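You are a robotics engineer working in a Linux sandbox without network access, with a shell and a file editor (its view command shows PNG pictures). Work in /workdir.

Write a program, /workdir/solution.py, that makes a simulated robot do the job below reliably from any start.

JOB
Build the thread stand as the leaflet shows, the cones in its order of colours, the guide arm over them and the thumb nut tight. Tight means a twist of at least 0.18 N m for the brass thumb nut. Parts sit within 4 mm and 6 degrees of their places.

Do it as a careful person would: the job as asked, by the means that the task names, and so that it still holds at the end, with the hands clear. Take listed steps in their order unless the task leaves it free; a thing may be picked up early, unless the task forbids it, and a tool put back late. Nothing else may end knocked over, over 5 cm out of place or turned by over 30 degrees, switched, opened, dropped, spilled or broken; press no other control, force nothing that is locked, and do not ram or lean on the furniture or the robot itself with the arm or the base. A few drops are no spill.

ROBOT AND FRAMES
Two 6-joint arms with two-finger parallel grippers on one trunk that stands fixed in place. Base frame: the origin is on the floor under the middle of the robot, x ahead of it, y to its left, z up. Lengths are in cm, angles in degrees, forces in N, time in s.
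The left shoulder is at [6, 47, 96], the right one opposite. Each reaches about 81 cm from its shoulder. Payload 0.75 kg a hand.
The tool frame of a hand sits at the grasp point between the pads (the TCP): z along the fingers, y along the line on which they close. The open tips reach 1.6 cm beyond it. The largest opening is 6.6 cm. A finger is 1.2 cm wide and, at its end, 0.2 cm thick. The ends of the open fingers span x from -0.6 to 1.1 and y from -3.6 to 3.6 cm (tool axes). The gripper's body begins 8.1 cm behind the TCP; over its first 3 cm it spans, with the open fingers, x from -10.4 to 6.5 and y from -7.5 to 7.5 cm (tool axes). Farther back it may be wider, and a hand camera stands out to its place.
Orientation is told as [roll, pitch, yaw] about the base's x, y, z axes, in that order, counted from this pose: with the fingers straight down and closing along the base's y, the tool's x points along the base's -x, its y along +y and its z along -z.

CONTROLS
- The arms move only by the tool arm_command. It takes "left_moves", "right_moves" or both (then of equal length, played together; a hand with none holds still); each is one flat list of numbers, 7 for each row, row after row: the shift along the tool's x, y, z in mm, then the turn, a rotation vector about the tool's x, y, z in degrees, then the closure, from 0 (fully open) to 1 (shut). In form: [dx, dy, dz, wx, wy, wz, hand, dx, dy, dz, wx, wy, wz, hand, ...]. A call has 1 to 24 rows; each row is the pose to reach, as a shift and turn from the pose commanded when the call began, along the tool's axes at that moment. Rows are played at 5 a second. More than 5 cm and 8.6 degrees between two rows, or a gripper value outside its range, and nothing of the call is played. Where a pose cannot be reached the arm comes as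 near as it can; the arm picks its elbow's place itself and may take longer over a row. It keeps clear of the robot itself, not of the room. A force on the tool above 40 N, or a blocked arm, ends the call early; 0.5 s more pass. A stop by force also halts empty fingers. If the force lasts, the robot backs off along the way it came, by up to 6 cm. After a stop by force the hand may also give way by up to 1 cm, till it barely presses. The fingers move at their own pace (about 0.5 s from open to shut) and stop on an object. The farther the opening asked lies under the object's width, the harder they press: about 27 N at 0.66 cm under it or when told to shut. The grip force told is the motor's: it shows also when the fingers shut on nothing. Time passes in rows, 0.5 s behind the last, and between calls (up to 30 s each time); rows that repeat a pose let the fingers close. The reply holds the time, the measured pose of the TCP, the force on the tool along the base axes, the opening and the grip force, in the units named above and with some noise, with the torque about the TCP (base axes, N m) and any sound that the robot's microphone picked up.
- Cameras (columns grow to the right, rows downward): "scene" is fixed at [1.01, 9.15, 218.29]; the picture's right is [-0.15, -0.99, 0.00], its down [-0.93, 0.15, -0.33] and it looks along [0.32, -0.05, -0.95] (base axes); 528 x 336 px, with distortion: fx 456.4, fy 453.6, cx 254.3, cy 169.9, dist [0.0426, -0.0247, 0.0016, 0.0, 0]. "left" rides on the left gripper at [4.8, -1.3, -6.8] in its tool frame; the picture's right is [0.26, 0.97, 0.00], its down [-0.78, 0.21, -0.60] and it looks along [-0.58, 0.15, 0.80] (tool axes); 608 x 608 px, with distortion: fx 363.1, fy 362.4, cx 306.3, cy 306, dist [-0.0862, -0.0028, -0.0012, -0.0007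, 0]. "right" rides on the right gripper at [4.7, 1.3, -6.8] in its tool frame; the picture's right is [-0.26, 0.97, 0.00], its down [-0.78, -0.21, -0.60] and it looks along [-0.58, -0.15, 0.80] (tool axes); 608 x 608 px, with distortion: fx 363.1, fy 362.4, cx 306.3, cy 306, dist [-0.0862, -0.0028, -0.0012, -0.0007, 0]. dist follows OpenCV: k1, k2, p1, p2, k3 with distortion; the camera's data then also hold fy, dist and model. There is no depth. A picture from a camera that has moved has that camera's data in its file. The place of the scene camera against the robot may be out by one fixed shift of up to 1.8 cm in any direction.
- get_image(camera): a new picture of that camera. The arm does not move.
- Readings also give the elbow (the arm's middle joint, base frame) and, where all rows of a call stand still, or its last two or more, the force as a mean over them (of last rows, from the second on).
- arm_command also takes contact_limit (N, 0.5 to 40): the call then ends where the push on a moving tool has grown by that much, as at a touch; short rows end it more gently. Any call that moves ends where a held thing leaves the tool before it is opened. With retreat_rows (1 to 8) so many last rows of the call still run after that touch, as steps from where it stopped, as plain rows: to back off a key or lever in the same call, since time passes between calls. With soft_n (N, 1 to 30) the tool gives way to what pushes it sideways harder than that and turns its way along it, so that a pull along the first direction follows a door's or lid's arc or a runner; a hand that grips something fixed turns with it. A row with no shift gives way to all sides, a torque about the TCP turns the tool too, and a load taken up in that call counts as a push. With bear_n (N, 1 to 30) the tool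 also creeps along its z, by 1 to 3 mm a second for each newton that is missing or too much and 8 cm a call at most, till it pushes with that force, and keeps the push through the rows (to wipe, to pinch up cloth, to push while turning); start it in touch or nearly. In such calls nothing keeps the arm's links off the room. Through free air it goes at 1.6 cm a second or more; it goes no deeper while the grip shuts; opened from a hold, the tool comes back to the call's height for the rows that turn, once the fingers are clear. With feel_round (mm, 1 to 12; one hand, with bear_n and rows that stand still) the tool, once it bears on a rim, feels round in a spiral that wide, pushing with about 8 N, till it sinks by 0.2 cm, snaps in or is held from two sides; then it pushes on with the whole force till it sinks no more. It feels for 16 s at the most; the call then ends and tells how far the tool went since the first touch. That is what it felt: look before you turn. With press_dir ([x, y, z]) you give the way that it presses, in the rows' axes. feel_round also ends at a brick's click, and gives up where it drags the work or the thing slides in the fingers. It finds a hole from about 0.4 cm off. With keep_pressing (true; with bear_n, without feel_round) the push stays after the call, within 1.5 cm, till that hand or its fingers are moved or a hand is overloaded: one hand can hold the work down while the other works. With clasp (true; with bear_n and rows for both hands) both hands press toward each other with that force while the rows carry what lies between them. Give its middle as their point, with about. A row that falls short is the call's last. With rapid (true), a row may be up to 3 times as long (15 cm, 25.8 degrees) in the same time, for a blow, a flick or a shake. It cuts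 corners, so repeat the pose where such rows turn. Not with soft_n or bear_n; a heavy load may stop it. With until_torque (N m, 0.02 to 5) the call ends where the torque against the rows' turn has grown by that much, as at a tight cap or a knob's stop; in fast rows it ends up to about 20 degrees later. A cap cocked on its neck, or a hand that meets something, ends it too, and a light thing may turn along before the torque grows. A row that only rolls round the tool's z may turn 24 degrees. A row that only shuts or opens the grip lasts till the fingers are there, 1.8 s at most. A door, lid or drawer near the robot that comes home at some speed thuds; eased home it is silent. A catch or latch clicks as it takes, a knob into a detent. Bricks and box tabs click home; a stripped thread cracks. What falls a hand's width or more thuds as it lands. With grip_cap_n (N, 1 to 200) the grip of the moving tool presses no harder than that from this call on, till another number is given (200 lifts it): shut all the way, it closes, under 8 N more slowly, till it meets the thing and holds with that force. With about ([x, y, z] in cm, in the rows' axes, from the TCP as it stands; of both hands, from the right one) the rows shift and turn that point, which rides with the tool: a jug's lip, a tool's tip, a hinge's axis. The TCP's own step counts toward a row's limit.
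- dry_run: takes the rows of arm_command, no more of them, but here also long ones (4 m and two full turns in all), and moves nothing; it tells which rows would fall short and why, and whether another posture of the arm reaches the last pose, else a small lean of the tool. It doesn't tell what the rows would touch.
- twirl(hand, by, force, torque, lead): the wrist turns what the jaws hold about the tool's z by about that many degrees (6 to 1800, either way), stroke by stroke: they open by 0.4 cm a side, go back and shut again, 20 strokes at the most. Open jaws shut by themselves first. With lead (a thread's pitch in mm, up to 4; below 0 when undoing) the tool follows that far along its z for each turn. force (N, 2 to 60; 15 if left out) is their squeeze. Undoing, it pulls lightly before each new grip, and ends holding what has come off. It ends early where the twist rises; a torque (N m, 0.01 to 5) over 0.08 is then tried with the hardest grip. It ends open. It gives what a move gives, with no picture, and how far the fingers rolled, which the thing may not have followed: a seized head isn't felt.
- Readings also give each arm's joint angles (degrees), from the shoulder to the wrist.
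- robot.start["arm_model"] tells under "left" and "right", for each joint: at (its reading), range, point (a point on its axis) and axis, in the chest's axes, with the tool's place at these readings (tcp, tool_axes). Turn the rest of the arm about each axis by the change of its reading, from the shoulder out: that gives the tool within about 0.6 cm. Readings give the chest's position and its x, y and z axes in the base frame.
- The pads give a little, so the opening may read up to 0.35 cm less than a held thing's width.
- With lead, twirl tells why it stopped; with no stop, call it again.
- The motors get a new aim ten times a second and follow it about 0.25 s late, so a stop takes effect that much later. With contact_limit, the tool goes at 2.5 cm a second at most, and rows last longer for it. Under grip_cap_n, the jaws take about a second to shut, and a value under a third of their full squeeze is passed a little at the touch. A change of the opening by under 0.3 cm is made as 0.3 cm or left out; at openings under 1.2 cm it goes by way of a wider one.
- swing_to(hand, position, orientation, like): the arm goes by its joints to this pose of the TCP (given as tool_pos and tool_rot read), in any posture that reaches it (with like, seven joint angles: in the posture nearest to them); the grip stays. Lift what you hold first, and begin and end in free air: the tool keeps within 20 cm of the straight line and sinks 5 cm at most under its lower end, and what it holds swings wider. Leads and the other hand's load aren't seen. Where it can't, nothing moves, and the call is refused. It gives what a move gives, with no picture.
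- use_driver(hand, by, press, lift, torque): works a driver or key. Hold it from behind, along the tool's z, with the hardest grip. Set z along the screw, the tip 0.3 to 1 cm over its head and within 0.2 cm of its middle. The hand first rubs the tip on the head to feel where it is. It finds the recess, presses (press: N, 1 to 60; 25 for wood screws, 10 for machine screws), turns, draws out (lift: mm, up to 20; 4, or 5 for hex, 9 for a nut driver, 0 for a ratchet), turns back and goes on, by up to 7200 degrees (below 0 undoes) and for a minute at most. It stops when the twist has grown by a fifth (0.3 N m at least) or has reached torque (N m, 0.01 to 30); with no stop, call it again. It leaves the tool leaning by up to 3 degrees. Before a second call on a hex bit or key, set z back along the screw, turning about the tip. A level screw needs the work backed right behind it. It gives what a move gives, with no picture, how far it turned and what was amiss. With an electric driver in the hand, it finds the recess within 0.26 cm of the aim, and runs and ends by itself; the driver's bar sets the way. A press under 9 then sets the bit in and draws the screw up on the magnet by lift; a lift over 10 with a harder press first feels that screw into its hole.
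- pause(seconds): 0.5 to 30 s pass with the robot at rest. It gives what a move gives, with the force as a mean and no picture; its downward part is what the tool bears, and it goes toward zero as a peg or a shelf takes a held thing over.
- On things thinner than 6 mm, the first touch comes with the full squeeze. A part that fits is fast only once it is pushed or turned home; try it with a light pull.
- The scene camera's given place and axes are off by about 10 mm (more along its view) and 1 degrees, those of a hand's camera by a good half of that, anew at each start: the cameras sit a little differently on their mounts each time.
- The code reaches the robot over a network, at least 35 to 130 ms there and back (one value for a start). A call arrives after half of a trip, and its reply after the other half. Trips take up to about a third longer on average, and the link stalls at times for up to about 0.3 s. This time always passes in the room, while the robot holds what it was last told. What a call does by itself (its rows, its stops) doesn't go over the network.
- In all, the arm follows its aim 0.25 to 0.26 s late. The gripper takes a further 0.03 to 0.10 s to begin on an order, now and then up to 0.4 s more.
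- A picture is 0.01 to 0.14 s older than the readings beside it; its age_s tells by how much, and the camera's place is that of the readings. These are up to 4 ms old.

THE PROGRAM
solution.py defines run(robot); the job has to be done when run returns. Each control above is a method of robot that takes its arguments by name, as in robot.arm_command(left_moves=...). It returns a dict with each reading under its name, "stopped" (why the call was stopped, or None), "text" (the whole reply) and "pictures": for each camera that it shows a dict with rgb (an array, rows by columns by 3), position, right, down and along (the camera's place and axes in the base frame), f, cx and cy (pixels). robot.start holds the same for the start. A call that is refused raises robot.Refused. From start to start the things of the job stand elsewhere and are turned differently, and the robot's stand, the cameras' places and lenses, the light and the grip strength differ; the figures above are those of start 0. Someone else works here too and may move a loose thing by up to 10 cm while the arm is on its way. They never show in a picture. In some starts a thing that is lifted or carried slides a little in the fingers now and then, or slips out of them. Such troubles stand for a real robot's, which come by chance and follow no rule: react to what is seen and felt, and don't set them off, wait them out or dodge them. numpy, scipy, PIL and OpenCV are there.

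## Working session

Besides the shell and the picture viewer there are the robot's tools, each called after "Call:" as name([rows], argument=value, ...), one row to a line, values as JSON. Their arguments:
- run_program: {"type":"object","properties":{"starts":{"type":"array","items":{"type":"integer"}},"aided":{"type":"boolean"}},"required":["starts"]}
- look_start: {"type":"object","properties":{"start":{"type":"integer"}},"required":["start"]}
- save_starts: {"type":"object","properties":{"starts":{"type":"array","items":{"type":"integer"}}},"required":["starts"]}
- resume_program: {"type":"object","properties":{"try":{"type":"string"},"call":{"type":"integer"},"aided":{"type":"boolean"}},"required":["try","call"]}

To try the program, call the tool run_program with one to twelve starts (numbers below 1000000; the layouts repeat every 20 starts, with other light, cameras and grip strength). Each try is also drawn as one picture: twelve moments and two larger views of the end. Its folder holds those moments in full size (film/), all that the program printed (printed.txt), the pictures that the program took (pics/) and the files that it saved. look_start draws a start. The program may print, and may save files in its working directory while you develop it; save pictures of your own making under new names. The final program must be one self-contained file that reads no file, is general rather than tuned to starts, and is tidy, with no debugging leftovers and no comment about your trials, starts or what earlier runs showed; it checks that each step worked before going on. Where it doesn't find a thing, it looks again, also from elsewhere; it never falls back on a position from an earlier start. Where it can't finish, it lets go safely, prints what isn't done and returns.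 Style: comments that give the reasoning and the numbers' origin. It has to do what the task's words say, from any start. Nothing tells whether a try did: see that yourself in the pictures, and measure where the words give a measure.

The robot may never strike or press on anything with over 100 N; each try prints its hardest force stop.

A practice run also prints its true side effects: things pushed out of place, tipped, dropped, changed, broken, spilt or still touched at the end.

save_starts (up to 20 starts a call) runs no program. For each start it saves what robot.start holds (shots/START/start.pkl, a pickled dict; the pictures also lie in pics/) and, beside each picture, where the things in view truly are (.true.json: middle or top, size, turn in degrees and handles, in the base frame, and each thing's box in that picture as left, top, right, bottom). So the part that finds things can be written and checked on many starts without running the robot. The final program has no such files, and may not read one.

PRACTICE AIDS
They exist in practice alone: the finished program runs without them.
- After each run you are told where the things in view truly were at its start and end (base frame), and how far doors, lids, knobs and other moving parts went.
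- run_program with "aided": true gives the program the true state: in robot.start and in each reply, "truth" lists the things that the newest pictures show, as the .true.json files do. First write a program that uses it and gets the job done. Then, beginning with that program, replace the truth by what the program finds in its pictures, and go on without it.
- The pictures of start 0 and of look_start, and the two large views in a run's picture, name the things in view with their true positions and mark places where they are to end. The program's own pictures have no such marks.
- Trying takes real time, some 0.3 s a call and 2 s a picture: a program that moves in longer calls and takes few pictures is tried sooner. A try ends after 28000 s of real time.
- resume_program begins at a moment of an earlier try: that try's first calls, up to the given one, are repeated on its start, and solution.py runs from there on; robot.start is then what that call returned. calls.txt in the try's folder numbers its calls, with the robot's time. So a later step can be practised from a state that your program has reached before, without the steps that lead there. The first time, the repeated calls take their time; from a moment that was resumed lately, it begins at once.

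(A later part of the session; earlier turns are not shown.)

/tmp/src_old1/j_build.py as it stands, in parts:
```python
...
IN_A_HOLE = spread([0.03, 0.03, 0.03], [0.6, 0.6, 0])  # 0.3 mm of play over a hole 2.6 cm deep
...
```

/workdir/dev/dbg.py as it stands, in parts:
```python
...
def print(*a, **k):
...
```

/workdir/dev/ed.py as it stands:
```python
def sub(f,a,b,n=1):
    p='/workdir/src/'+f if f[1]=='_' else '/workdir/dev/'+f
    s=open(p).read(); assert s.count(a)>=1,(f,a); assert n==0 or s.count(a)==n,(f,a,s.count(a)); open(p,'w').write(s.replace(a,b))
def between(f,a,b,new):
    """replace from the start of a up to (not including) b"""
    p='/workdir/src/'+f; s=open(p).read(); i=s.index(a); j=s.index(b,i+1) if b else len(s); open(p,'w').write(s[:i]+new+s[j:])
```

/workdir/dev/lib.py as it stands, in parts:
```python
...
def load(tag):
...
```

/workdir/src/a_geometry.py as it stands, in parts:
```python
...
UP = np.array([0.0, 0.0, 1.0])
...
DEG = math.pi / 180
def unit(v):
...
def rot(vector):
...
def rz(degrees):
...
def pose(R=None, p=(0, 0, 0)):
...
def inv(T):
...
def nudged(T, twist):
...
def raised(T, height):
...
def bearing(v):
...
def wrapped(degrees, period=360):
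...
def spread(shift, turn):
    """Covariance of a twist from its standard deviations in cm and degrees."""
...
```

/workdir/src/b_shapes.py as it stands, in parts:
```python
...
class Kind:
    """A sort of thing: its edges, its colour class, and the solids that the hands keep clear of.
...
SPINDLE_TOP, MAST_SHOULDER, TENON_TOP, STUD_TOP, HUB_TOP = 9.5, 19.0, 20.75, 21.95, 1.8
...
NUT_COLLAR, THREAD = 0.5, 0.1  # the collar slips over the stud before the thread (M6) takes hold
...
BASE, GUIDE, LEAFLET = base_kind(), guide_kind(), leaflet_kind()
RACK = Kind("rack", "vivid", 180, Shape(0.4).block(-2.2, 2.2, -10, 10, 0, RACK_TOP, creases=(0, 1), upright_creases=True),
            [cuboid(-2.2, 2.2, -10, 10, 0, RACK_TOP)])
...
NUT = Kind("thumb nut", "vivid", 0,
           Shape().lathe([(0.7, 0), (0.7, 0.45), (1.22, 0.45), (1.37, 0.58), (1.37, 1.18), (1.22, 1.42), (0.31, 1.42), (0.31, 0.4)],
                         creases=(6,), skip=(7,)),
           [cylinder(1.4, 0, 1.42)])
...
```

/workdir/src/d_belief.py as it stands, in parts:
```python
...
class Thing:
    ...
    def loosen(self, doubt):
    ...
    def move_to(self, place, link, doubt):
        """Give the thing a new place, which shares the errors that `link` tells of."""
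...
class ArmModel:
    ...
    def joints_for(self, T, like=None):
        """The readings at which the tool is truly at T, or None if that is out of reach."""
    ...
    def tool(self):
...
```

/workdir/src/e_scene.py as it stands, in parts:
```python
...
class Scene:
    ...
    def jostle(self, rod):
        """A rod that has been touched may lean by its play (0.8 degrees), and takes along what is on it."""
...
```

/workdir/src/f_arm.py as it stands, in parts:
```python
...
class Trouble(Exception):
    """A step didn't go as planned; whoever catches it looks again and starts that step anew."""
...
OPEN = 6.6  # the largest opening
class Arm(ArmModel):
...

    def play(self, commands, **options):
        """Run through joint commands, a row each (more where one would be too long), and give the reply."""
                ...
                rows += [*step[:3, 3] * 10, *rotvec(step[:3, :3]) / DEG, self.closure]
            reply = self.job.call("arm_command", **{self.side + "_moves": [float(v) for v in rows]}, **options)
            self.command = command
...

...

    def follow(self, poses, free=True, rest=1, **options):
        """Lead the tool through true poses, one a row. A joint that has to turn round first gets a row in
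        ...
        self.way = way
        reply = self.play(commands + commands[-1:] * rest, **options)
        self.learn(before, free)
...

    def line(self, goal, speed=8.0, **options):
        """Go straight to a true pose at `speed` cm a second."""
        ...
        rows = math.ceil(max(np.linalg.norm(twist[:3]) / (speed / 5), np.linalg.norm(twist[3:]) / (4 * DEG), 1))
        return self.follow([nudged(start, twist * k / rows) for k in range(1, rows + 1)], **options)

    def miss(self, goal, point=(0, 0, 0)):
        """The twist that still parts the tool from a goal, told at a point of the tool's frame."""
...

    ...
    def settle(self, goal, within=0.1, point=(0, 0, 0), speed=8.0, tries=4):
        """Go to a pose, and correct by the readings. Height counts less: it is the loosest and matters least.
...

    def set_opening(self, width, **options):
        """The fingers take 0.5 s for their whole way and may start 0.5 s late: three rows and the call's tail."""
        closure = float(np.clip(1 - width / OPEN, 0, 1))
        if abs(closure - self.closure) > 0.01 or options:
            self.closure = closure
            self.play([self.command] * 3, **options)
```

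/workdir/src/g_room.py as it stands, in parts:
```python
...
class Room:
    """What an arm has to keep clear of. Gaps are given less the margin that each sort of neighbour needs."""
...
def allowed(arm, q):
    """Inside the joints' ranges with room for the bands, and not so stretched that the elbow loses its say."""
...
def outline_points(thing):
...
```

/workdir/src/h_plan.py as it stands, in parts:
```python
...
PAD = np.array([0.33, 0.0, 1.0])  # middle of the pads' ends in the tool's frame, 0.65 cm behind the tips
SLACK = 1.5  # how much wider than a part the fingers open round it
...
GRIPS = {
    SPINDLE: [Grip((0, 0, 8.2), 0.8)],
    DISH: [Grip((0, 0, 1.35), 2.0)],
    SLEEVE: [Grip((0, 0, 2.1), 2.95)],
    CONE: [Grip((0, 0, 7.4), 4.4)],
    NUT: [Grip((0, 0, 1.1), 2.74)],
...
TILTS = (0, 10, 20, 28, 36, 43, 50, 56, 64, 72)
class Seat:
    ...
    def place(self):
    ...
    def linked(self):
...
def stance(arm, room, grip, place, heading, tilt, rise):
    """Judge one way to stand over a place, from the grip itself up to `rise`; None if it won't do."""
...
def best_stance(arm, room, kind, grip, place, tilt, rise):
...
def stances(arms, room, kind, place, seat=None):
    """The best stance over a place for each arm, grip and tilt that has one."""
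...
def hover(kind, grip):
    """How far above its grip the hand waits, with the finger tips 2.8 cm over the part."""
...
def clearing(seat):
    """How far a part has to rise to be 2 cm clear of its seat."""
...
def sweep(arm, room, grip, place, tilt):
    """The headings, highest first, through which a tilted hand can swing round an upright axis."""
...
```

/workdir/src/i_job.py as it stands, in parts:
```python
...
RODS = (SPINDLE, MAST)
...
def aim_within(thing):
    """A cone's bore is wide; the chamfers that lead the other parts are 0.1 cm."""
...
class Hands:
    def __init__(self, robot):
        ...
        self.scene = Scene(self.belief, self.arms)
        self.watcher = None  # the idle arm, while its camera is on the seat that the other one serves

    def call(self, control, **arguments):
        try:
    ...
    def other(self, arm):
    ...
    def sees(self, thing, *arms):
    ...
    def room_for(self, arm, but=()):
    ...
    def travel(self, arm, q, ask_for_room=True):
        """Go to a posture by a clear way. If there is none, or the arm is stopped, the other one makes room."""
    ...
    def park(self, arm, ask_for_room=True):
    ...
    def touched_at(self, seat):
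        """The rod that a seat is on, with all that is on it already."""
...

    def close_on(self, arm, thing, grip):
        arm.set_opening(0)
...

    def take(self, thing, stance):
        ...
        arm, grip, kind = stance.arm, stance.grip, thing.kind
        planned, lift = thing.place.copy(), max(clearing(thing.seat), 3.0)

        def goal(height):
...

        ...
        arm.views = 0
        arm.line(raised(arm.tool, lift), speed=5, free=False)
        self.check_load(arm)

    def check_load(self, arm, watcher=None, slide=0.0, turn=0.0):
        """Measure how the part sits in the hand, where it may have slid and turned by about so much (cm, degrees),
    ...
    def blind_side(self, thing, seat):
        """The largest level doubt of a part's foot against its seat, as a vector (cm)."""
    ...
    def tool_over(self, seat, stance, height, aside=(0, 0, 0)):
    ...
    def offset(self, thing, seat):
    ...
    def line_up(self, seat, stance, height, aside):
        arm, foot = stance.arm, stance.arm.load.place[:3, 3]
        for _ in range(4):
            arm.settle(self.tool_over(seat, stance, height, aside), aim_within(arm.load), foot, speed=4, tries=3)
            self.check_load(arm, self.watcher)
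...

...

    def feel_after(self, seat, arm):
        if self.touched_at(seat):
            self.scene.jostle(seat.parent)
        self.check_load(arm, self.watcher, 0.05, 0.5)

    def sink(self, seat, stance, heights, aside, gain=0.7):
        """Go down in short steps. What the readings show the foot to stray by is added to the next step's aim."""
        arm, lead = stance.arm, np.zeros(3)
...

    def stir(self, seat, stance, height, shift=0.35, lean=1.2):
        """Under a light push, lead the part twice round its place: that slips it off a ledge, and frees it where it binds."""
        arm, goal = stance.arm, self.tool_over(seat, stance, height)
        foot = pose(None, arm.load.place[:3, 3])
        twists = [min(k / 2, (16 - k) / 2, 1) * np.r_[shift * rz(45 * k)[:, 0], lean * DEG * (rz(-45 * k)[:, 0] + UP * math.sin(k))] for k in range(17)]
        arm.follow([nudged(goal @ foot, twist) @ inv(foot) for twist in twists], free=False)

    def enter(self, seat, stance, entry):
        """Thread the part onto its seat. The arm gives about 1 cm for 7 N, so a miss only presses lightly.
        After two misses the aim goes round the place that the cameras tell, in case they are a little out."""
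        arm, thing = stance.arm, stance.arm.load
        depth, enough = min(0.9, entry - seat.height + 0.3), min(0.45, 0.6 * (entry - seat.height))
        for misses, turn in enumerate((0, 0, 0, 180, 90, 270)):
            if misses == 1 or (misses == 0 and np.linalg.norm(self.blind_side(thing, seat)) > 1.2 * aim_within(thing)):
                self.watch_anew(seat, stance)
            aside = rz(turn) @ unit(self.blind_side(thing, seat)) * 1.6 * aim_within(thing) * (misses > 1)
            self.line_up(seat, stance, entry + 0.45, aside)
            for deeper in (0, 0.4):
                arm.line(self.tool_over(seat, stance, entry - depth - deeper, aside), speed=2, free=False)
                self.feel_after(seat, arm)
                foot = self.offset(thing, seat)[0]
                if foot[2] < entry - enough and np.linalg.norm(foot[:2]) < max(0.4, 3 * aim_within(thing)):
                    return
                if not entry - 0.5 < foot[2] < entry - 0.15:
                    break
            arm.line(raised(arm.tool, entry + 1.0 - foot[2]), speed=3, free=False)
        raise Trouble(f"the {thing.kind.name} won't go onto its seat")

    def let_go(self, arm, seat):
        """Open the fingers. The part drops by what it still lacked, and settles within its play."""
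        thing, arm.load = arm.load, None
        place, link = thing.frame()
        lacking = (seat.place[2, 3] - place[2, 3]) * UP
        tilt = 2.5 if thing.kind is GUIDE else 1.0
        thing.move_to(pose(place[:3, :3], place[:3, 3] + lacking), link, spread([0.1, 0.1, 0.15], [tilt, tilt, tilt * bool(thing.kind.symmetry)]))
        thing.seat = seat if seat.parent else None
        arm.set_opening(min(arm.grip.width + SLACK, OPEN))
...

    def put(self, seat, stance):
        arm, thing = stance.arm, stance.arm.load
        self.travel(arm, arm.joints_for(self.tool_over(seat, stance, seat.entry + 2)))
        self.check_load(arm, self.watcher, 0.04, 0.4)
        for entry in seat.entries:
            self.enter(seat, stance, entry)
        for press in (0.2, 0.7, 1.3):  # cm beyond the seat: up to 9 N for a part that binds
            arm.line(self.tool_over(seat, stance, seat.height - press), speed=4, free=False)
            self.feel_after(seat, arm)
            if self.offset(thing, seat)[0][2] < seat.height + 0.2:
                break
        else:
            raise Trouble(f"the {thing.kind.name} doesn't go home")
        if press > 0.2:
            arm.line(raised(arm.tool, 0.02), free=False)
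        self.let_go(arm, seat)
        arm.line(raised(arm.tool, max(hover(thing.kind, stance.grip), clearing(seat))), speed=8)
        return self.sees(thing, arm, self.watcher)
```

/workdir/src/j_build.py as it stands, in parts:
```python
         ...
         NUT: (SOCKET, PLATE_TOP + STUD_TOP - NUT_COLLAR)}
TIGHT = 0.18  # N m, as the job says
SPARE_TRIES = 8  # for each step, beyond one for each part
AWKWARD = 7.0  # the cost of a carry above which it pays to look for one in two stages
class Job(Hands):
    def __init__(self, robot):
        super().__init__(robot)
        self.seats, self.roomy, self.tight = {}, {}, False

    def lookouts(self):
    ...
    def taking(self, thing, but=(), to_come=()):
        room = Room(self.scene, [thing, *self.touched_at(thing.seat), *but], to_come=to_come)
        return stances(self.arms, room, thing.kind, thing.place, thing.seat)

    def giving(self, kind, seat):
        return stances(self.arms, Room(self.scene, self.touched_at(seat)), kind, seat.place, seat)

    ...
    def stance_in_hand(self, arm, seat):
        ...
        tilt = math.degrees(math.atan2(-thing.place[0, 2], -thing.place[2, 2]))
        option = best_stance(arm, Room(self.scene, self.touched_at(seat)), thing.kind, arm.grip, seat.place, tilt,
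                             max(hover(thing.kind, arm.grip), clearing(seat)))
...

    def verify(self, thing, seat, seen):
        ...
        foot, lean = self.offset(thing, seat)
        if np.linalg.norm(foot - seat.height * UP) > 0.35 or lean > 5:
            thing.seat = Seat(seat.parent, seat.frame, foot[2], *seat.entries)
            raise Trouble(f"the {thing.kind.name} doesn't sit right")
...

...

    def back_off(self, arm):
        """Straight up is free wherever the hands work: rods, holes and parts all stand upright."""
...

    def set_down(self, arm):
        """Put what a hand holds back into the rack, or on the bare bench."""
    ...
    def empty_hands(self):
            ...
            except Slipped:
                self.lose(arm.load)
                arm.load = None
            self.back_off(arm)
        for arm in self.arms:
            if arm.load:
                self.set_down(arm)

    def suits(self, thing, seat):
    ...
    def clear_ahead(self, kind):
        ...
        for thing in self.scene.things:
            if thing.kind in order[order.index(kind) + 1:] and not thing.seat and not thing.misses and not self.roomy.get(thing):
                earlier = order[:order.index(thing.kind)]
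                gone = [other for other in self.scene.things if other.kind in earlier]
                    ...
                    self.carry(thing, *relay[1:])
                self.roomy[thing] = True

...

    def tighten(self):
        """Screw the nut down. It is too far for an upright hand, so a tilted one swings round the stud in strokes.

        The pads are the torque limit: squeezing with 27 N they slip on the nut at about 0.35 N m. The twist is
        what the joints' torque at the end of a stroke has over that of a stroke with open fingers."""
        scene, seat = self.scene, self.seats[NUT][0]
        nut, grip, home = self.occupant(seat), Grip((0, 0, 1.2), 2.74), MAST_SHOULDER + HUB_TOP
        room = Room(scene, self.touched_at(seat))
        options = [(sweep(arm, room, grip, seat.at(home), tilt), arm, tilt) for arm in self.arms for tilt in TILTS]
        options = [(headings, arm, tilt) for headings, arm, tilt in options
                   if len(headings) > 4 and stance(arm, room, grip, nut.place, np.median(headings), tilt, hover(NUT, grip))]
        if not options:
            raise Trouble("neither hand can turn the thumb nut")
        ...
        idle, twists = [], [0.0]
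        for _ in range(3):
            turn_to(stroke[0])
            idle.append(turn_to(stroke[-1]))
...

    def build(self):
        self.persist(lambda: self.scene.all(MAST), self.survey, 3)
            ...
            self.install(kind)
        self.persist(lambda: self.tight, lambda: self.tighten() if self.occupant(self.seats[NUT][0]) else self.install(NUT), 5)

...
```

```bash
cd /workdir/runs; grep -h "twist" 0*/printed.txt; grep STROKE 020_start42/dbg.txt | cut -c1-170 | tail -22; tail -3 020_start42/dbg.txt | cut -c1-200; echo; grep STROKE 023_start9/dbg.txt | cut -c1-120 | tail -48
```

```text
#1188 the thumb nut holds a twist of 0.22 N m
#738 the thumb nut holds a twist of 0.23 N m
#836 the thumb nut holds a twist of 0.23 N m
#854 the thumb nut holds a twist of 0.27 N m
STROKE 0 [0.0, 0.0] [0.19 0.17 0.23] w 4.25 4.25 gap 0.59 turned 0 miss [0.05 0.05 0.03]
STROKE 0 [0.0, 0.0] [0.14 0.14 0.23] w 4.25 4.25 gap 0.59 turned 0 miss [ 0.   -0.   -0.11]
STROKE 1 [0.0, 0.0] [0.03 0.03 0.  ] w 2.65 2.65 gap 0.57 turned -119 miss [ 0.05  0.05 -0.06]
STROKE 1 [0.0, 0.0] [-0.01  0.03  0.04] w 2.65 2.65 gap 0.53 turned -118 miss [ 0.05  0.01 -0.15]
STROKE 1 [0.0, 0.0] [ 0.05 -0.02  0.03] w 2.65 2.65 gap 0.50 turned -118 miss [-0.07  0.12 -0.07]
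STROKE 1 [0.0, 0.0] [ 0.03 -0.02  0.06] w 2.69 2.65 gap 0.48 turned -120 miss [-0.04  0.01 -0.02]
STROKE 1 [0.0, 0.0] [ 0.01 -0.02  0.05] w 2.65 2.65 gap 0.46 turned -118 miss [-0.05  0.04  0.73]
STROKE 1 [0.0, 0.0] [-0.01 -0.    0.04] w 2.69 2.65 gap 0.43 turned -121 miss [-0.06  0.04 -0.2 ]
STROKE 1 [0.0, 0.0] [0.03 0.02 0.08] w 2.69 2.65 gap 0.39 turned -119 miss [-0.1   0.01 -0.15]
STROKE 1 [0.0, 0.0] [0.02 0.01 0.03] w 2.69 2.65 gap 0.37 turned -120 miss [-0.13 -0.03 -0.18]
STROKE 1 [0.0, 0.0] [0.02 0.01 0.06] w 2.69 2.65 gap 0.33 turned -119 miss [ 0.06  0.04 -0.29]
STROKE 1 [0.0, 0.0] [0.02 0.02 0.05] w 2.69 2.69 gap 0.29 turned -119 miss [-0.04 -0.05  0.01]
STROKE 1 [0.0, 0.0] [ 0.04 -0.05  0.02] w 2.69 2.69 gap 0.26 turned -118 miss [-0.08  0.04 -0.14]
STROKE 1 [0.0, 0.0] [0.06 0.05 0.06] w 2.69 2.69 gap 0.23 turned -119 miss [ 0.01  0.05 -0.11]
STROKE 1 [0.0, 0.0] [ 0.04 -0.02  0.03] w 2.69 2.69 gap 0.19 turned -118 miss [ 0.05  0.03 -0.19]
STROKE 1 [0.0, 0.0] [0.05 0.02 0.09] w 2.69 2.69 gap 0.16 turned -118 miss [-0.08  0.01  0.  ]
STROKE 1 [0.0, 0.0] [0.03 0.01 0.08] w 2.69 2.69 gap 0.13 turned -117 miss [ 0.02  0.01 -0.13]
STROKE 1 [0.0, 0.0] [ 0.04 -0.08  0.06] w 2.69 2.69 gap 0.10 turned -116 miss [-0.1   0.1  -0.06]
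STROKE 1 [0.0, 0.0] [0.05 0.   0.09] w 2.69 2.65 gap 0.07 turned -113 miss [ 0.03 -0.01 -0.08]
STROKE 1 [0.0, 0.0] [ 0.   -0.18  0.05] w 2.65 2.65 gap 0.04 turned -118 miss [-0.02 -0.02  0.02]
STROKE 1 [0.0, 0.0] [0.22 0.21 0.24] w 2.65 2.69 gap 0.03 turned -48 miss [ 0.02  0.07 -0.1 ]
STROKE 1 [0.0, 0.0] [0.08 0.21 0.22] w 2.69 2.65 gap 0.02 turned 1 miss [ 0.09  0.1  -0.02]
CRASH Trouble('the right arm was stopped: stopped in row 12 (right hand): the held thing left the tool; the commanded pose is now the measured one') stopped:1184 < play:1177 < follow:1220 < turn_to:24
PRINT #467 CRASH Trouble('the right arm was stopped: stopped in row 12 (right hand): the held thing left the tool; the commanded pose is now the measured one') stopped:1184 < play:1177 < follow:1220 <
END calls 467 pics 137 cpu 118

STROKE 1 [0.2, np.float64(-0.4229144739691254), 43] [0.01 0.18] w 2.64 2.64 g24 gap 0.44 turned -103
STROKE 1 [0.2, np.float64(-0.40865046432029073), 43] [0.05 0.21] w 2.68 2.68 g25 gap 0.41 turned -104
STROKE 1 [0.2, np.float64(-0.3886894675760132), 43] [0.05 0.16] w 2.64 2.64 g24 gap 0.39 turned -103
STROKE 1 [0.2, np.float64(-0.37609243345450516), 43] [0.02 0.2 ] w 2.68 2.68 g24 gap 0.37 turned -104
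STROKE 1 [0.2, np.float64(-0.3570860255047894), 43] [0.01 0.17] w 2.66 2.66 g24 gap 0.34 turned -104
STROKE 1 [0.2, np.float64(-0.3381815534075063), 43] [0.05 0.14] w 2.68 2.68 g26 gap 0.31 turned -103
STROKE 1 [0.2, np.float64(-0.3171117237219352), 43] [0.02 0.18] w 2.68 2.66 g26 gap 0.28 turned -105
STROKE 1 [0.2, np.float64(-0.297496176223046), 43] [0.03 0.24] w 2.68 2.68 g26 gap 0.26 turned -104
STROKE 1 [0.2, np.float64(-0.27898898648588144), 43] [0.04 0.24] w 2.68 2.68 g26 gap 0.23 turned -105
STROKE 1 [0.2, np.float64(-0.2602332027004799), 43] [0.03 0.23] w 2.66 2.66 g26 gap 0.21 turned -102
STROKE 1 [0.2, np.float64(-0.24353189570641937), 43] [0.05 0.23] w 2.68 2.68 g26 gap 0.19 turned -104
STROKE 1 [0.2, np.float64(-0.22998629097411544), 43] [0.06 0.19] w 2.64 2.64 g26 gap 0.15 turned -103
STROKE 1 [0.2, np.float64(-0.20590445806713653), 43] [0.04 0.18] w 2.68 2.68 g25 gap 0.12 turned -104
STROKE 1 [0.2, np.float64(-0.1832985513264024), 43] [0.04 0.21] w 2.64 2.64 g25 gap 0.11 turned -104
STROKE 1 [0.2, np.float64(-0.1745940054436897), 43] [0.01 0.4 ] w 2.70 2.64 g23 gap 0.09 turned -88
STROKE 0 [0.2, 0, 43] [0.11 0.04 0.02 0.11 0.08] w 4.22 4.22 g0 gap 0.09 turned 0
STROKE 0 [0.2, 0, 43] [0.09 0.04 0.02 0.13 0.14] w 4.22 4.22 g0 gap 0.08 turned 0
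STROKE cap 27
STROKE 1 [0, 0, 43] [0.28 0.07 0.34 0.27 0.23] w 2.66 2.64 g25 gap 0.09 turned -17 [0.05 0.   0.1  0.14 0.19] [ 0.03  0.
STROKE 1 [0, 0, 43] [0.34 0.23 0.23 0.24 0.09] w 2.68 2.64 g25 gap 0.09 turned -2 [0.1  0.12 0.04 0.06 0.09] [-0.04 -0.0
STROKE cap 27
STROKE 1 [0.25, -0.15, 43] [0.2  0.14 0.18 0.26 0.18] w 2.70 2.68 g24 gap 0.09 turned -35 [0.02 0.01 0.02 0.05 0.12] [-0
STROKE 1 [0.25, -0.15, 43] [0.06 0.3  0.13 0.33 0.2 ] w 2.68 2.68 g24 gap 0.08 turned -1 [-0.07 -0.    0.01  0.09  0.12]
STROKE cap 27
STROKE 1 [0.5, -0.15, 43] [0.01 0.29 0.15 0.06 0.11] w 2.68 2.30 g26 gap 0.08 turned 2 [-0.01 -0.06 -0.15 -0.27 -0.52] [
STROKE 1 [0.5, -0.15, 43] [ 0.09  0.34  0.18 -0.02  0.25] w 2.68 2.28 g24 gap 0.08 turned 0 [ 0.03 -0.04 -0.14 -0.36 -0.
STROKE cap 200
STROKE 1 [0, 0, 43] [0.14 0.46 0.2  0.36 0.29] w 2.68 2.68 g33 gap 0.08 turned -2 [ 0.1   0.15 -0.07 -0.11 -0.05] [ 0.11
STROKE 1 [0, 0, 43] [0.04 0.54 0.26 0.45 0.34] w 2.68 2.68 g33 gap 0.08 turned -1 [ 0.16  0.04 -0.03 -0.01 -0.06] [ 0.02
STROKE cap 200
STROKE 1 [0.25, -0.15, 43] [0.19 0.46 0.22 0.34 0.32] w 2.68 2.68 g33 gap 0.08 turned 0 [ 0.13  0.11 -0.1  -0.09 -0.05] 
STROKE 1 [0.25, -0.15, 43] [0.21 0.43 0.25 0.35 0.03] w 2.68 2.68 g33 gap 0.08 turned -1 [ 0.11  0.03 -0.14 -0.06 -0.12]
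STROKE cap 200
STROKE 1 [0.5, -0.15, 43] [ 0.21  0.28  0.1  -0.04  0.17] w 2.64 2.28 g33 gap 0.08 turned 1 [ 0.07 -0.   -0.16 -0.33 -0.
STROKE 1 [0.5, -0.15, 43] [0.2  0.42 0.28 0.26 0.26] w 2.66 2.64 g33 gap 0.08 turned -1 [ 0.08  0.09 -0.11 -0.11 -0.25] 
STROKE 0 [0.2, 0, 50] [0.15 0.08 0.   0.16 0.16] w 4.22 4.22 g0 gap 0.06 turned 0
STROKE 0 [0.2, 0, 50] [0.12 0.08 0.05 0.15 0.19] w 4.22 4.22 g0 gap 0.06 turned 0
STROKE cap 200
STROKE 1 [0.3, -0.15, 50] [0.22 0.38 0.27 0.21 0.32] w 2.68 2.62 g33 gap 0.05 turned -44 [ 0.13  0.09 -0.02 -0.05  0.01]
STROKE 1 [0.3, -0.15, 50] [0.5  0.2  0.41 0.19 0.31] w 2.64 2.62 g33 gap 0.04 turned 0 [ 0.07  0.03 -0.06 -0.14 -0.1 ] [
STROKE cap 200
STROKE 1 [0.7, -0.15, 50] [0.37 0.17 0.15 0.36 0.08] w 2.60 2.22 g33 gap 0.03 turned 0 [ 0.02 -0.03 -0.26 -0.34 -0.61] [
STROKE 1 [0.7, -0.15, 50] [0.3  0.16 0.24 0.22 0.16] w 2.60 2.32 g33 gap 0.03 turned 0 [-0.02 -0.11 -0.28 -0.31 -0.46] [
STROKE 0 [0.2, 0, 28] [ 0.07  0.04 -0.01  0.09] w 4.22 4.22 g0 gap 0.08 turned 0
STROKE 0 [0.2, 0, 28] [0.01 0.01 0.06 0.06] w 4.22 4.22 g0 gap 0.09 turned 0
STROKE cap 200
STROKE 1 [0, -0.15, 28] [0.37 0.12 0.41 0.16] w 2.64 2.64 g33 gap 0.11 turned -3 [ 0.01 -0.03 -0.04 -0.01] [0.15 0.11 0.
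STROKE 1 [0, -0.15, 28] [0.4  0.19 0.42 0.17] w 2.62 2.64 g33 gap 0.12 turned 0 [-0.07  0.01  0.05  0.08] [-0.02 -0.02 -
```

```bash
cd /workdir/dev; sed -n 80,102p ../src/a_geometry.py; sed -n 1,16p ../src/a_geometry.py; cat ms.py; cat ../layouts.txt | head -30 | cut -c1-200
```

```text
    return (degrees + period / 2) % period - period / 2


def spread(shift, turn):
    """Covariance of a twist from its standard deviations in cm and degrees."""
    return np.diag(np.r_[np.broadcast_to(shift, 3), np.broadcast_to(turn, 3) * DEG] ** 2)


def grip_axes(heading, tilt):
    """Tool axes with level jaws, the fingers `tilt` degrees from straight down toward `heading`.

    The hand camera is then under the fingers, where it sees a held part's foot and the seat below."""
    return rz(heading) @ rot([0, -tilt * DEG, 0]) @ FINGERS_DOWN


def to_rpy(R):
    return Rotation.from_matrix(R @ FINGERS_DOWN).as_euler("xyz", degrees=True)


def from_rpy(rpy):
    return Rotation.from_euler("xyz", rpy, degrees=True).as_matrix() @ FINGERS_DOWN


import itertools
import math

import cv2
import numpy as np
from scipy.spatial.transform import Rotation

# ---------------------------------------------------------------------------------------------
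# Geometry. Lengths are in cm. A pose is a 4 x 4 matrix; a twist is [shift, turn in radians].
# ---------------------------------------------------------------------------------------------

UP = np.array([0.0, 0.0, 1.0])
FINGERS_DOWN = np.diag([-1.0, 1.0, -1.0])
DEG = math.pi / 180


from lib import *
class _U(pickle.Unpickler):
    def persistent_load(self,p): return None if p[0]=='robot' else GRIPS[globals()[p[1]]][p[2]] if p[0]=='grip' else globals()[p[1]]
job,=_U(open('/workdir/runs/017_start48/ck_mast.pkl','rb')).load()
sc=job.scene; base=sc.one(BASE); print(base.place[:3,3]); mast=sc.one(MAST)
sc.things=[t for t in sc.things if t.kind not in (GUIDE,NUT)]
P0=[t.place.copy() for t in sc.things]; b0=base.place[:3,3].copy()
for x0,y0 in ((50,0),(50,-5),(50,5),(55,0),(55,-5),(55,5),(55,-10),(60,0)):
    for t,p in zip(sc.things,P0): t.place=pose(None,[x0-5.5-b0[0],y0-b0[1],0])@p
    seat=job.make_seats(MAST)[0]; tk=job.taking(mast); gv=job.giving(MAST,seat)
    print(x0,y0)
    L=sorted([(tk[k].cost+gv[k].cost+k[1].cost,k) for k in tk if k in gv],key=lambda o:o[0])
    for c,k in L[:7]: print('   %.1f'%c,k[0].side,k[1].point[2],k[1].facing,'tilt',k[2],'take h%.0f c%.1f el%.0f wr%.0f'%(tk[k].heading,tk[k].cost,tk[k].joints[:,2].min(),np.abs(tk[k].joints[:,4]).min()),'give h%.0f c%.1f'%(gv[k].heading,gv[k].cost),'el %.0f..%.0f'%(gv[k].joints[:,2].min(),gv[k].joints[:,2].max()))
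== 0 [38.77, 15.7, 98.1] [0.5, 0.5, -0.1] [31.55, -72.68, 100.27] [1.4, 1.4, 0.0] [0.02, 0.01, 96.02] [6.0, 47.0, 0.0] [6.0, -47.0, 0.0]
    scene [  1.01   9.15 218.29] [ 0.3211 -0.0503 -0.9457] 456.4 (336, 528, 3) [ 0.0426 -0.0247  0.0016  0.      0.    ] radial
    left [ 34.12  14.39 105.02] [ 0.5713  0.1581 -0.8054] 363.1 (608, 608, 3) [-0.0862 -0.0028 -0.0012 -0.0007  0.    ] radial
    right [ 26.83 -71.57 107.14] [ 0.5572 -0.1335 -0.8196] 363.1 (608, 608, 3) [-0.0862 -0.0028 -0.0012 -0.0007  0.    ] radial
   spindle [([60.0, -20.0, 79.3], -90.0), ([60.0, -24.5, 79.3], -90.0), ([60.0, -29.0, 79.3], -90.0)]
   cone dish [([42.0, 20.7, 74.8], -111.0), ([52.2, 22.1, 74.8], 146.0), ([60.9, 20.5, 74.8], -90.0)]
   tapered sleeve [([40.0, 11.0, 75.6], 34.0), ([39.1, -9.7, 75.6], 115.0), ([45.4, 0.5, 75.6], 5.0)]
   overlock cone [([53.8, 30.5, 79.0], 179.0), ([69.3, 30.7, 79.0], 25.0), ([46.1, 32.0, 79.0], -91.0)]
   square mast [([60.0, -34.5, 85.6], -90.0)]
   thread guide arm [([45.7, -25.4, 74.9], -53.0)]
   brass thumb nut [([46.0, -9.4, 74.7], 38.0)]
   thread stand leaflet [([74.7, 4.0, 87.3], -90.0)]
== 1 [28.58, 4.99, 105.71] [0.7, 0.3, -0.1] [42.66, -31.53, 104.45] [-0.1, 0.5, 0.0] [0.01, 0.02, 96.02] [6.0, 47.0, 0.0] [6.0, -47.0, 0.0]
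    scene [ 10.9   -3.55 176.49] [ 0.2305  0.0097 -0.973 ] 421.0 (336, 528, 3) [ 0.0426 -0.0247  0.0016  0.      0.    ] radial
    left [ 23.89   3.67 112.58] [ 0.5736  0.1603 -0.8033] 363.1 (608, 608, 3) [-0.0862 -0.0028 -0.0012 -0.0007  0.    ] radial
    right [ 37.88 -30.29 111.23] [ 0.5707 -0.1564 -0.8061] 363.1 (608, 608, 3) [-0.0862 -0.0028 -0.0012 -0.0007  0.    ] radial
   spindle [([50.0, -25.0, 79.3], -90.0), ([50.0, -29.5, 79.3], -90.0), ([50.0, -34.0, 79.3], -90.0)]
   cone dish [([30.1, 15.9, 74.8], -172.0), ([39.1, 14.1, 74.8], -161.0), ([37.5, -0.3, 74.8], -108.0)]
   tapered sleeve [([27.2, 24.7, 75.6], -106.0), ([29.7, 4.7, 75.6], -28.0), ([46.8, 13.4, 75.6], -64.0)]
   overlock cone [([41.7, 26.7, 79.0], -18.0), ([62.7, 27.4, 79.0], 112.0), ([33.7, 24.3, 79.0], -96.0)]
   square mast [([50.0, -39.5, 85.6], -90.0)]
   thread guide arm [([40.5, -32.5, 74.9], -102.0)]
   brass thumb nut [([33.4, -10.1, 74.7], 110.0)]
   thread stand leaflet [([64.5, -7.1, 87.3], -89.0)]
== 2 [33.98, 9.87, 98.07] [0.6, 0.4, -0.1] [30.11, -74.07, 99.41] [1.4, 1.3, 0.0] [-0.02, -0.02, 96.0] [6.0, 47.0, 0.0] [6.0, -47.0, 0.0]
    scene [  5.07 -84.77 156.8 ] [ 0.3319  0.6169 -0.7136] 323.3 (336, 528, 3) [ 0.0426 -0.0247  0.0016  0.      0.    ] radial
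    left [ 29.23   8.5  104.99] [ 0.5705  0.1608 -0.8054] 363.1 (608, 608, 3) [-0.0862 -0.0028 -0.0012 -0.0007  0.    ] radial
    right [ 25.66 -72.98 106.27] [ 0.5584 -0.1315 -0.8191] 363.1 (608, 608, 3) [-0.0862 -0.0028 -0.0012 -0.0007  0.    ] radial
   spindle [([55.0, -25.0, 79.3], -90.0), ([55.0, -29.5, 79.3], -90.0), ([55.0, -34.0, 79.3], -90.0)]
   cone dish [([35.6, 16.0, 74.8], -105.0), ([45.8, 11.8, 74.8], 36.0), ([55.1, 14.7, 74.8], -84.0)]
```

```bash
cd /workdir/dev; cat > e2.py <<'EOF'
from ed import *
# ---- arm
sub('f_arm.py','''    def miss(self, goal, point=(0, 0, 0)):''','''    def rise(self, height, speed=5.0, free=False):
        """Go straight up. An arm that is too stretched for it also tips the hand toward level, which brings the wrist nearer."""
        for tip in (0, 2, 5, 9, 14):
            goal = raised(self.tool @ pose(None, PAD) @ pose(rot([0, -tip * DEG, 0])) @ pose(None, -PAD), height)
            if allowed(self, self.joints_for(goal)):
                return self.line(goal, speed, free=free)

    def miss(self, goal, point=(0, 0, 0)):''')
sub('f_arm.py','''    def play(self, commands, **options):''','''    def play(self, commands):''')
sub('f_arm.py','''[float(v) for v in rows]}, **options)''','''[float(v) for v in rows]})''')
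sub('f_arm.py','''def follow(self, poses, free=True, rest=1, **options):''','''def follow(self, poses, free=True):''')
sub('f_arm.py','''self.play(commands + commands[-1:] * rest, **options)''','''self.play(commands + commands[-1:])''')
sub('f_arm.py','''def line(self, goal, speed=8.0, **options):''','''def line(self, goal, speed=8.0, free=True):''')
sub('f_arm.py','''for k in range(1, rows + 1)], **options)''','''for k in range(1, rows + 1)], free)''')
sub('f_arm.py','''def set_opening(self, width, **options):''','''def set_opening(self, width):''')
sub('f_arm.py','''> 0.01 or options:''','''> 0.01:''')
sub('f_arm.py','''self.play([self.command] * 3, **options)''','''self.play([self.command] * 3)''')
sub('b_shapes.py','''RACK = Kind(''','''CROSS_BAR = Kind("cross bar", GUIDE.paint, 360, GUIDE.shape, GUIDE.solids[2:])
RACK = Kind(''')
# ---- skills
sub('i_job.py','''        self.watcher = None  # the idle arm, while its camera is on the seat that the other one serves
''','''        self.watcher = None  # the idle arm, while its camera is on the seat that the other one serves
        self.part = None  # the part that a hand has last reached for
''')
sub('i_job.py','''    def close_on(self, arm, thing, grip):''','''    def room_at(self, seat, but=(), to_come=()):
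        """What a hand has to keep clear of at a seat: of all that is on its rod, only the guide arm's bar."""
        touched = self.touched_at(seat)
        bars = [(CROSS_BAR, thing.place) for thing in touched if thing.kind is GUIDE and thing not in but]
        return Room(self.scene, [*touched, *but], to_come=[*to_come, *bars])

    def close_on(self, arm, thing, grip):''')
sub('i_job.py','''        planned, lift = thing.place.copy(), max(clearing(thing.seat), 3.0)
''','''        self.part, planned, lift = thing, thing.place.copy(), max(clearing(thing.seat), 3.0)
''')
sub('i_job.py','''        arm.line(raised(arm.tool, lift), speed=5, free=False)
''','''        arm.rise(lift)
''')
between('i_job.py','    def sink(self','    def let_go(','''    def stir(self, seat, stance, height, shift=0.35, lean=1.2):
        """Under a light push, lead the part twice round its place, by up to `shift` cm and `lean` degrees.
        That slips it off a rim or a ledge, and frees it where it binds."""
        arm, goal = stance.arm, self.tool_over(seat, stance, height)
        foot = pose(None, arm.load.place[:3, 3])
        twists = [min(k / 2, (16 - k) / 2, 1) * np.r_[shift * rz(45 * k)[:, 0], lean * DEG * (rz(-45 * k)[:, 0] + UP * math.sin(k))]
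                  for k in range(17)]
        arm.follow([nudged(goal @ foot, twist) @ inv(foot) for twist in twists], free=False)

    def enter(self, seat, stance, entry):
        """Thread the part onto its seat. The arm gives about 1 cm for 7 N, so a miss only presses lightly.
        After two misses the aim goes round the place that the cameras tell, in case they are a little out."""
        arm, thing = stance.arm, stance.arm.load
        depth, enough = min(0.9, entry - seat.height + 0.3), min(0.45, 0.6 * (entry - seat.height))
        for misses, turn in enumerate((0, 0, 0, 180, 90, 270)):
            if misses == 1 or (misses == 0 and np.linalg.norm(self.blind_side(thing, seat)) > 1.2 * aim_within(thing)):
                self.watch_anew(seat, stance)
            aside = rz(turn) @ unit(self.blind_side(thing, seat)) * 1.6 * aim_within(thing) * (misses > 1)
            self.line_up(seat, stance, entry + 0.45, aside)
            arm.line(self.tool_over(seat, stance, entry - depth, aside), speed=2, free=False)
            for stirred in (False, True):
                foot = self.feel_after(seat, arm)
                if np.linalg.norm(foot[:2]) > 0.8:  # no part gets down beside its seat nearer than 1 cm
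                    break
                if foot[2] < entry - enough:
                    return
                if not stirred:
                    self.stir(seat, stance, entry - depth)
            arm.rise(entry + 1.0 - foot[2], speed=3)
        raise Trouble(f"the {thing.kind.name} won't go onto its seat")

''')
sub('i_job.py','''    def feel_after(self, seat, arm):
        if self.touched_at(seat):
            self.scene.jostle(seat.parent)
        self.check_load(arm, self.watcher, 0.05, 0.5)
''','''    def feel_after(self, seat, arm):
        """Where the part's foot has got to in the seat's frame, after a touch that may have shifted both."""
        if self.touched_at(seat):
            self.scene.jostle(seat.parent)
        self.check_load(arm, self.watcher, 0.05, 0.5)
        return self.offset(arm.load, seat)[0]
''')
sub('i_job.py','''        lacking = (seat.place[2, 3] - place[2, 3]) * UP
        tilt = 2.5 if thing.kind is GUIDE else 1.0
        thing.move_to(pose(place[:3, :3], place[:3, 3] + lacking), link, spread([0.1, 0.1, 0.15], [tilt, tilt, tilt * bool(thing.kind.symmetry)]))
''','''        lacking, tilt = place[2, 3] - seat.place[2, 3], 2.5 if thing.kind is GUIDE else 1.0
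        doubt = spread([0.1, 0.1, 0.1 + abs(lacking) / 2], [tilt, tilt, tilt * bool(thing.kind.symmetry)])
        thing.move_to(raised(place, -lacking), link, doubt)
''')
between('i_job.py','    def put(self',None,'''    def put(self, seat, stance):
        """Put the part in hand on a seat and let go; tells whether it shows there. Once it is threaded on, it is
        let go even if it binds, since it is mostly the hand that cocks it."""
        arm, thing = stance.arm, stance.arm.load
        self.travel(arm, arm.joints_for(self.tool_over(seat, stance, seat.entry + 2)))
        self.check_load(arm, self.watcher, 0.04, 0.4)
        for entry in seat.entries:
            self.enter(seat, stance, entry)
        for press in (0.8, 1.3, None):  # cm: up to 9 N
            arm.line(self.tool_over(seat, stance, seat.height - 0.2), speed=4, free=False)
            height = self.feel_after(seat, arm)[2]
            if height < seat.height + 0.2 or not press:
                break
            self.stir(seat, stance, height - press)
        self.let_go(arm, seat)
        arm.rise(max(hover(thing.kind, stance.grip), clearing(seat)), speed=8, free=True)
        return self.sees(thing, arm, self.watcher)


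''')
sub('i_job.py','''        for _ in range(4):
            arm.settle(self.tool_over(seat, stance, height, aside)''','''        for _ in range(3):
            arm.settle(self.tool_over(seat, stance, height, aside)''')
open('/workdir/src/ii_nut.py','w').write('''# ---------------------------------------------------------------------------------------------
# Screwing the thumb nut down
# ---------------------------------------------------------------------------------------------

TIGHT = 0.18  # N m, as the job says


class Spanner:
    """The nut is too far out for an upright hand, so a tilted one swings round the stud in strokes.

    The pads limit the twist. They slip on the nut at about 0.01 N m for each newton of grip, which is
    enough for the job and too little to harm an M6 thread."""
    GRIP, HOME = GRIPS[NUT][0], MAST_SHOULDER + HUB_TOP
    FIRM = 0.12  # N m; twice what it takes to turn the nut while it runs free

    def __init__(self, hands, nut):
        """Choose the arm and tilt with the widest swing, and mark the headings along it at which the twist is read."""
        self.hands, self.nut, room = hands, nut, hands.room_at(nut.seat)
        options = [(sweep(arm, room, self.GRIP, nut.seat.at(self.HOME), tilt), arm, tilt) for arm in hands.arms for tilt in TILTS]
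        options = [(headings, arm, tilt) for headings, arm, tilt in options
                   if len(headings) > 4 and stance(arm, room, self.GRIP, nut.place, np.median(headings), tilt, hover(NUT, self.GRIP))]
        if not options:
            raise Trouble("neither hand can turn the thumb nut")
        headings, self.arm, self.tilt = max(options, key=lambda option: np.ptp(option[0]) - 1.2 * option[2])
        # The twist swings up and down with the knurls every 30 degrees, so four readings 14 degrees apart give its mean.
        self.marks = np.linspace(headings[0], headings[-1], max(round(np.ptp(headings) / 14), 4) + 1)

    def at(self, heading, height=0.0):
        return raised(self.GRIP.tool(self.nut.place, heading, self.tilt), height)

    @property
    def heading(self):
        return bearing(self.arm.tool[:3, 2] - self.arm.tool[:3, 0])

    def turn_to(self, heading, push=0.0):
        """Swing round the stud; gives the twist about it that is read at the end (N m)."""
        arm, turn = self.arm, wrapped(heading - self.heading)
        headings = self.heading + np.linspace(0, turn, math.floor(abs(turn) / 7.5) + 2)[1:]
        reply = arm.follow([self.at(heading, -push) for heading in headings], free=not push)
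        lever = (arm.tool[:3, 3] - self.nut.place[:3, 3]) / 100
        return reply[arm.side + "_torque"][2] + np.cross(lever, reply[arm.side + "_wrist_force"])[2]

    def gap(self):
        """How far the nut still is over the guide arm's hub."""
        self.hands.scene.jostle(self.nut.seat.parent)
        for doubt in (0.03, 0.3):
            self.nut.loosen(spread([0, 0, doubt], 0))
            if self.hands.sees(self.nut, self.arm):
                return self.hands.offset(self.nut, self.nut.seat)[0][2] - self.HOME
        raise Trouble("the thumb nut doesn't show on the stud")

    def idle_stroke(self):
        """What the joints' own friction reads as at the marks."""
        self.turn_to(self.marks[0])
        return [self.turn_to(mark) for mark in self.marks[1:]]

    def stroke(self, first, idle):
        """Grip at a mark and turn till the swing ends, the nut stands or it walks out between the pads.
        Gives the mean twist at the end, and the gap at the start."""
        arm, twists = self.arm, []
        self.turn_to(self.marks[first])
        gap = self.gap()
        arm.settle(self.at(self.marks[first]), 0.15, PAD, tries=2)
        self.hands.close_on(arm, self.nut, self.GRIP)
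        width = arm.width
        push = float(np.clip(gap - 0.35, 0.02, 0.2))  # makes the thread take hold; near the hub the tips have no room for it
        for mark, friction in zip(self.marks[first + 1:], idle[first:]):
            twists.append(self.turn_to(mark, push) - friction)
            if (len(twists) > 3 and np.mean(twists[-4:]) > self.FIRM) or arm.width < width - 0.15:
                break
        twist = sum(twists[-4:]) / 4
        if twist > self.FIRM:
            self.turn_to(self.heading + 2.5, push)  # takes the mast back to the middle of its play
        else:
            self.nut.place = raised(self.nut.place, -THREAD * (self.marks[first] - mark) / 360 * (gap > 0))
        arm.set_opening(self.GRIP.width + SLACK)
        return twist, gap

    def screw_down(self):
        """Gives the twist that the nut has withstood on the guide arm."""
        hands, arm, middle = self.hands, self.arm, np.mean(self.marks)
        hands.park(hands.other(arm))
        hands.travel(arm, arm.joints_for(self.at(middle, hover(NUT, self.GRIP))))
        arm.set_opening(self.GRIP.width + SLACK)
        self.gap()
        arm.settle(self.at(middle), 0.2, PAD, speed=5)
        idle = np.median([self.idle_stroke() for _ in range(3)], 0)
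        firm, twist = [], 0.0  # the twists of the latest strokes, as long as the pads have slipped in each
        for _ in range(round(1.5 * (self.nut.seat.height - self.HOME) / THREAD * 360 / np.ptp(self.marks)) + 10):
            twist, gap = self.stroke((len(self.marks) - 5) // 2 * bool(firm), idle)
            firm = firm + [twist] if twist > self.FIRM else []
            # The thread keeps the highest twist that it has had. Eight readings tell their mean to 0.02 N m.
            twist = np.mean(sorted(firm)[-2:]) if len(firm) > 3 and gap < 0.3 else 0.0
            if twist > TIGHT + 0.02 or len(firm) > 7:
                break
        self.turn_to(middle)
        arm.rise(hover(NUT, self.GRIP))
        return twist


''')
# ---- job
sub('j_build.py','''TIGHT = 0.18  # N m, as the job says
''','')
between('j_build.py','    def tighten(self)','    def build(self)','''    def tighten(self):
        seat = self.seats[NUT][0]
        if not self.occupant(seat):
            return self.install(NUT)
        self.part = self.occupant(seat)
        twist = Spanner(self, self.part).screw_down()
        if twist < TIGHT:
            raise Trouble("the thumb nut hasn't come down tight on the guide arm")
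        self.tight, seat.height = True, Spanner.HOME
        print(f"the thumb nut holds a twist of {twist:.2f} N m")

''')
sub('j_build.py','''self.persist(lambda: self.tight, lambda: self.tighten() if self.occupant(self.seats[NUT][0]) else self.install(NUT), 5)''','''self.persist(lambda: self.tight, self.tighten, 5)''')
sub('j_build.py','''        room = Room(self.scene, [thing, *self.touched_at(thing.seat), *but], to_come=to_come)
        return stances(self.arms, room, thing.kind, thing.place, thing.seat)''','''        return stances(self.arms, self.room_at(thing.seat, [thing, *but], to_come), thing.kind, thing.place, thing.seat)''')
sub('j_build.py','stances(self.arms, Room(self.scene, self.touched_at(seat)), kind','stances(self.arms, self.room_at(seat), kind')
sub('j_build.py','best_stance(arm, Room(self.scene, self.touched_at(seat)), thing.kind','best_stance(arm, self.room_at(seat), thing.kind')
sub('j_build.py','''        if np.linalg.norm(foot - seat.height * UP) > 0.35 or lean > 5:
''','''        # A rod's foot shows poorly, but within 1 cm of a hole and as low as its floor it can only be in it.
        if np.linalg.norm(foot[:2]) > (1.0 if thing.kind in RODS else 0.35) or not -0.7 < foot[2] - seat.height < 0.3 or lean > 5:
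''')
between('j_build.py','    def back_off(self','    def set_down(','''    def let_fall(self, arm):
        """A part that slips out right over the seat it came from or goes to is caught by it, which is yet to be seen."""
        thing, arm.load = arm.load, None
        self.lose(thing)
        for seat in filter(None, [arm.source, *self.seats.get(thing.kind, [])]):
            if not self.occupant(seat) and np.linalg.norm((seat.place - thing.place)[:2, 3]) < 1.5:
                thing.move_to(*seat.linked(), IN_A_HOLE)
                thing.seat, thing.misses = seat, 1

    def back_off(self, arm):
        """Straight up is free wherever the hands work: rods, holes and parts all stand upright."""
        if not arm.load:
            arm.set_opening(min(max(arm.width, arm.grip.width if arm.grip else 0) + SLACK, OPEN) if arm.closure > 0.99 else OPEN * (1 - arm.closure))
        for _ in range(6):
            if self.room_for(arm).gap(arm, arm.q, arm.width, outline_points(arm.load) if arm.load else None) < 2:
                arm.rise(2.5)

''')
sub('j_build.py','''                self.lose(arm.load)
                arm.load = None
            self.back_off(arm)
        for arm in self.arms:
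            if arm.load:
                self.set_down(arm)
''','''                self.let_fall(arm)
            self.back_off(arm)
        for arm in self.arms:
            if arm.load:
                self.set_down(arm)
        if self.part and self.part.seat and self.part.misses:
            self.verify(self.part, self.part.seat, False)
''')
sub('j_build.py','''            if thing.kind in order[order.index(kind) + 1:] and not thing.seat and not thing.misses and not self.roomy.get(thing):
''','''            judged = np.linalg.norm(thing.place[:3, 3] - self.roomy.get(thing, np.inf)) < 1.5
            if thing.kind in order[order.index(kind) + 1:] and not (thing.seat or thing.misses or judged):
''')
sub('j_build.py','''self.roomy[thing] = True''','''self.roomy[thing] = thing.place[:3, 3].copy()''')
sub('j_build.py','''        self.seats, self.roomy, self.tight = {}, {}, False
''','''        self.seats, self.tight = {}, False
        self.roomy = {}  # the places at which loose parts have been found to have room enough
''')
EOF
python e2.py; tail -c 200 ../src/j_build.py; ls ../src; grep -n "options" ../src/f_arm.py; cat m0.py
```

```text
    except Trouble as trouble:
        print(f"giving up: {trouble}")
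    job.finish()
    faults = job.undone()
    print("not done: " + "; ".join(faults) if faults else "the thread stand is built")
a_geometry.py
b_shapes.py
c_vision.py
d_belief.py
e_scene.py
f_arm.py
g_room.py
h_plan.py
i_job.py
ii_nut.py
j_build.py
```

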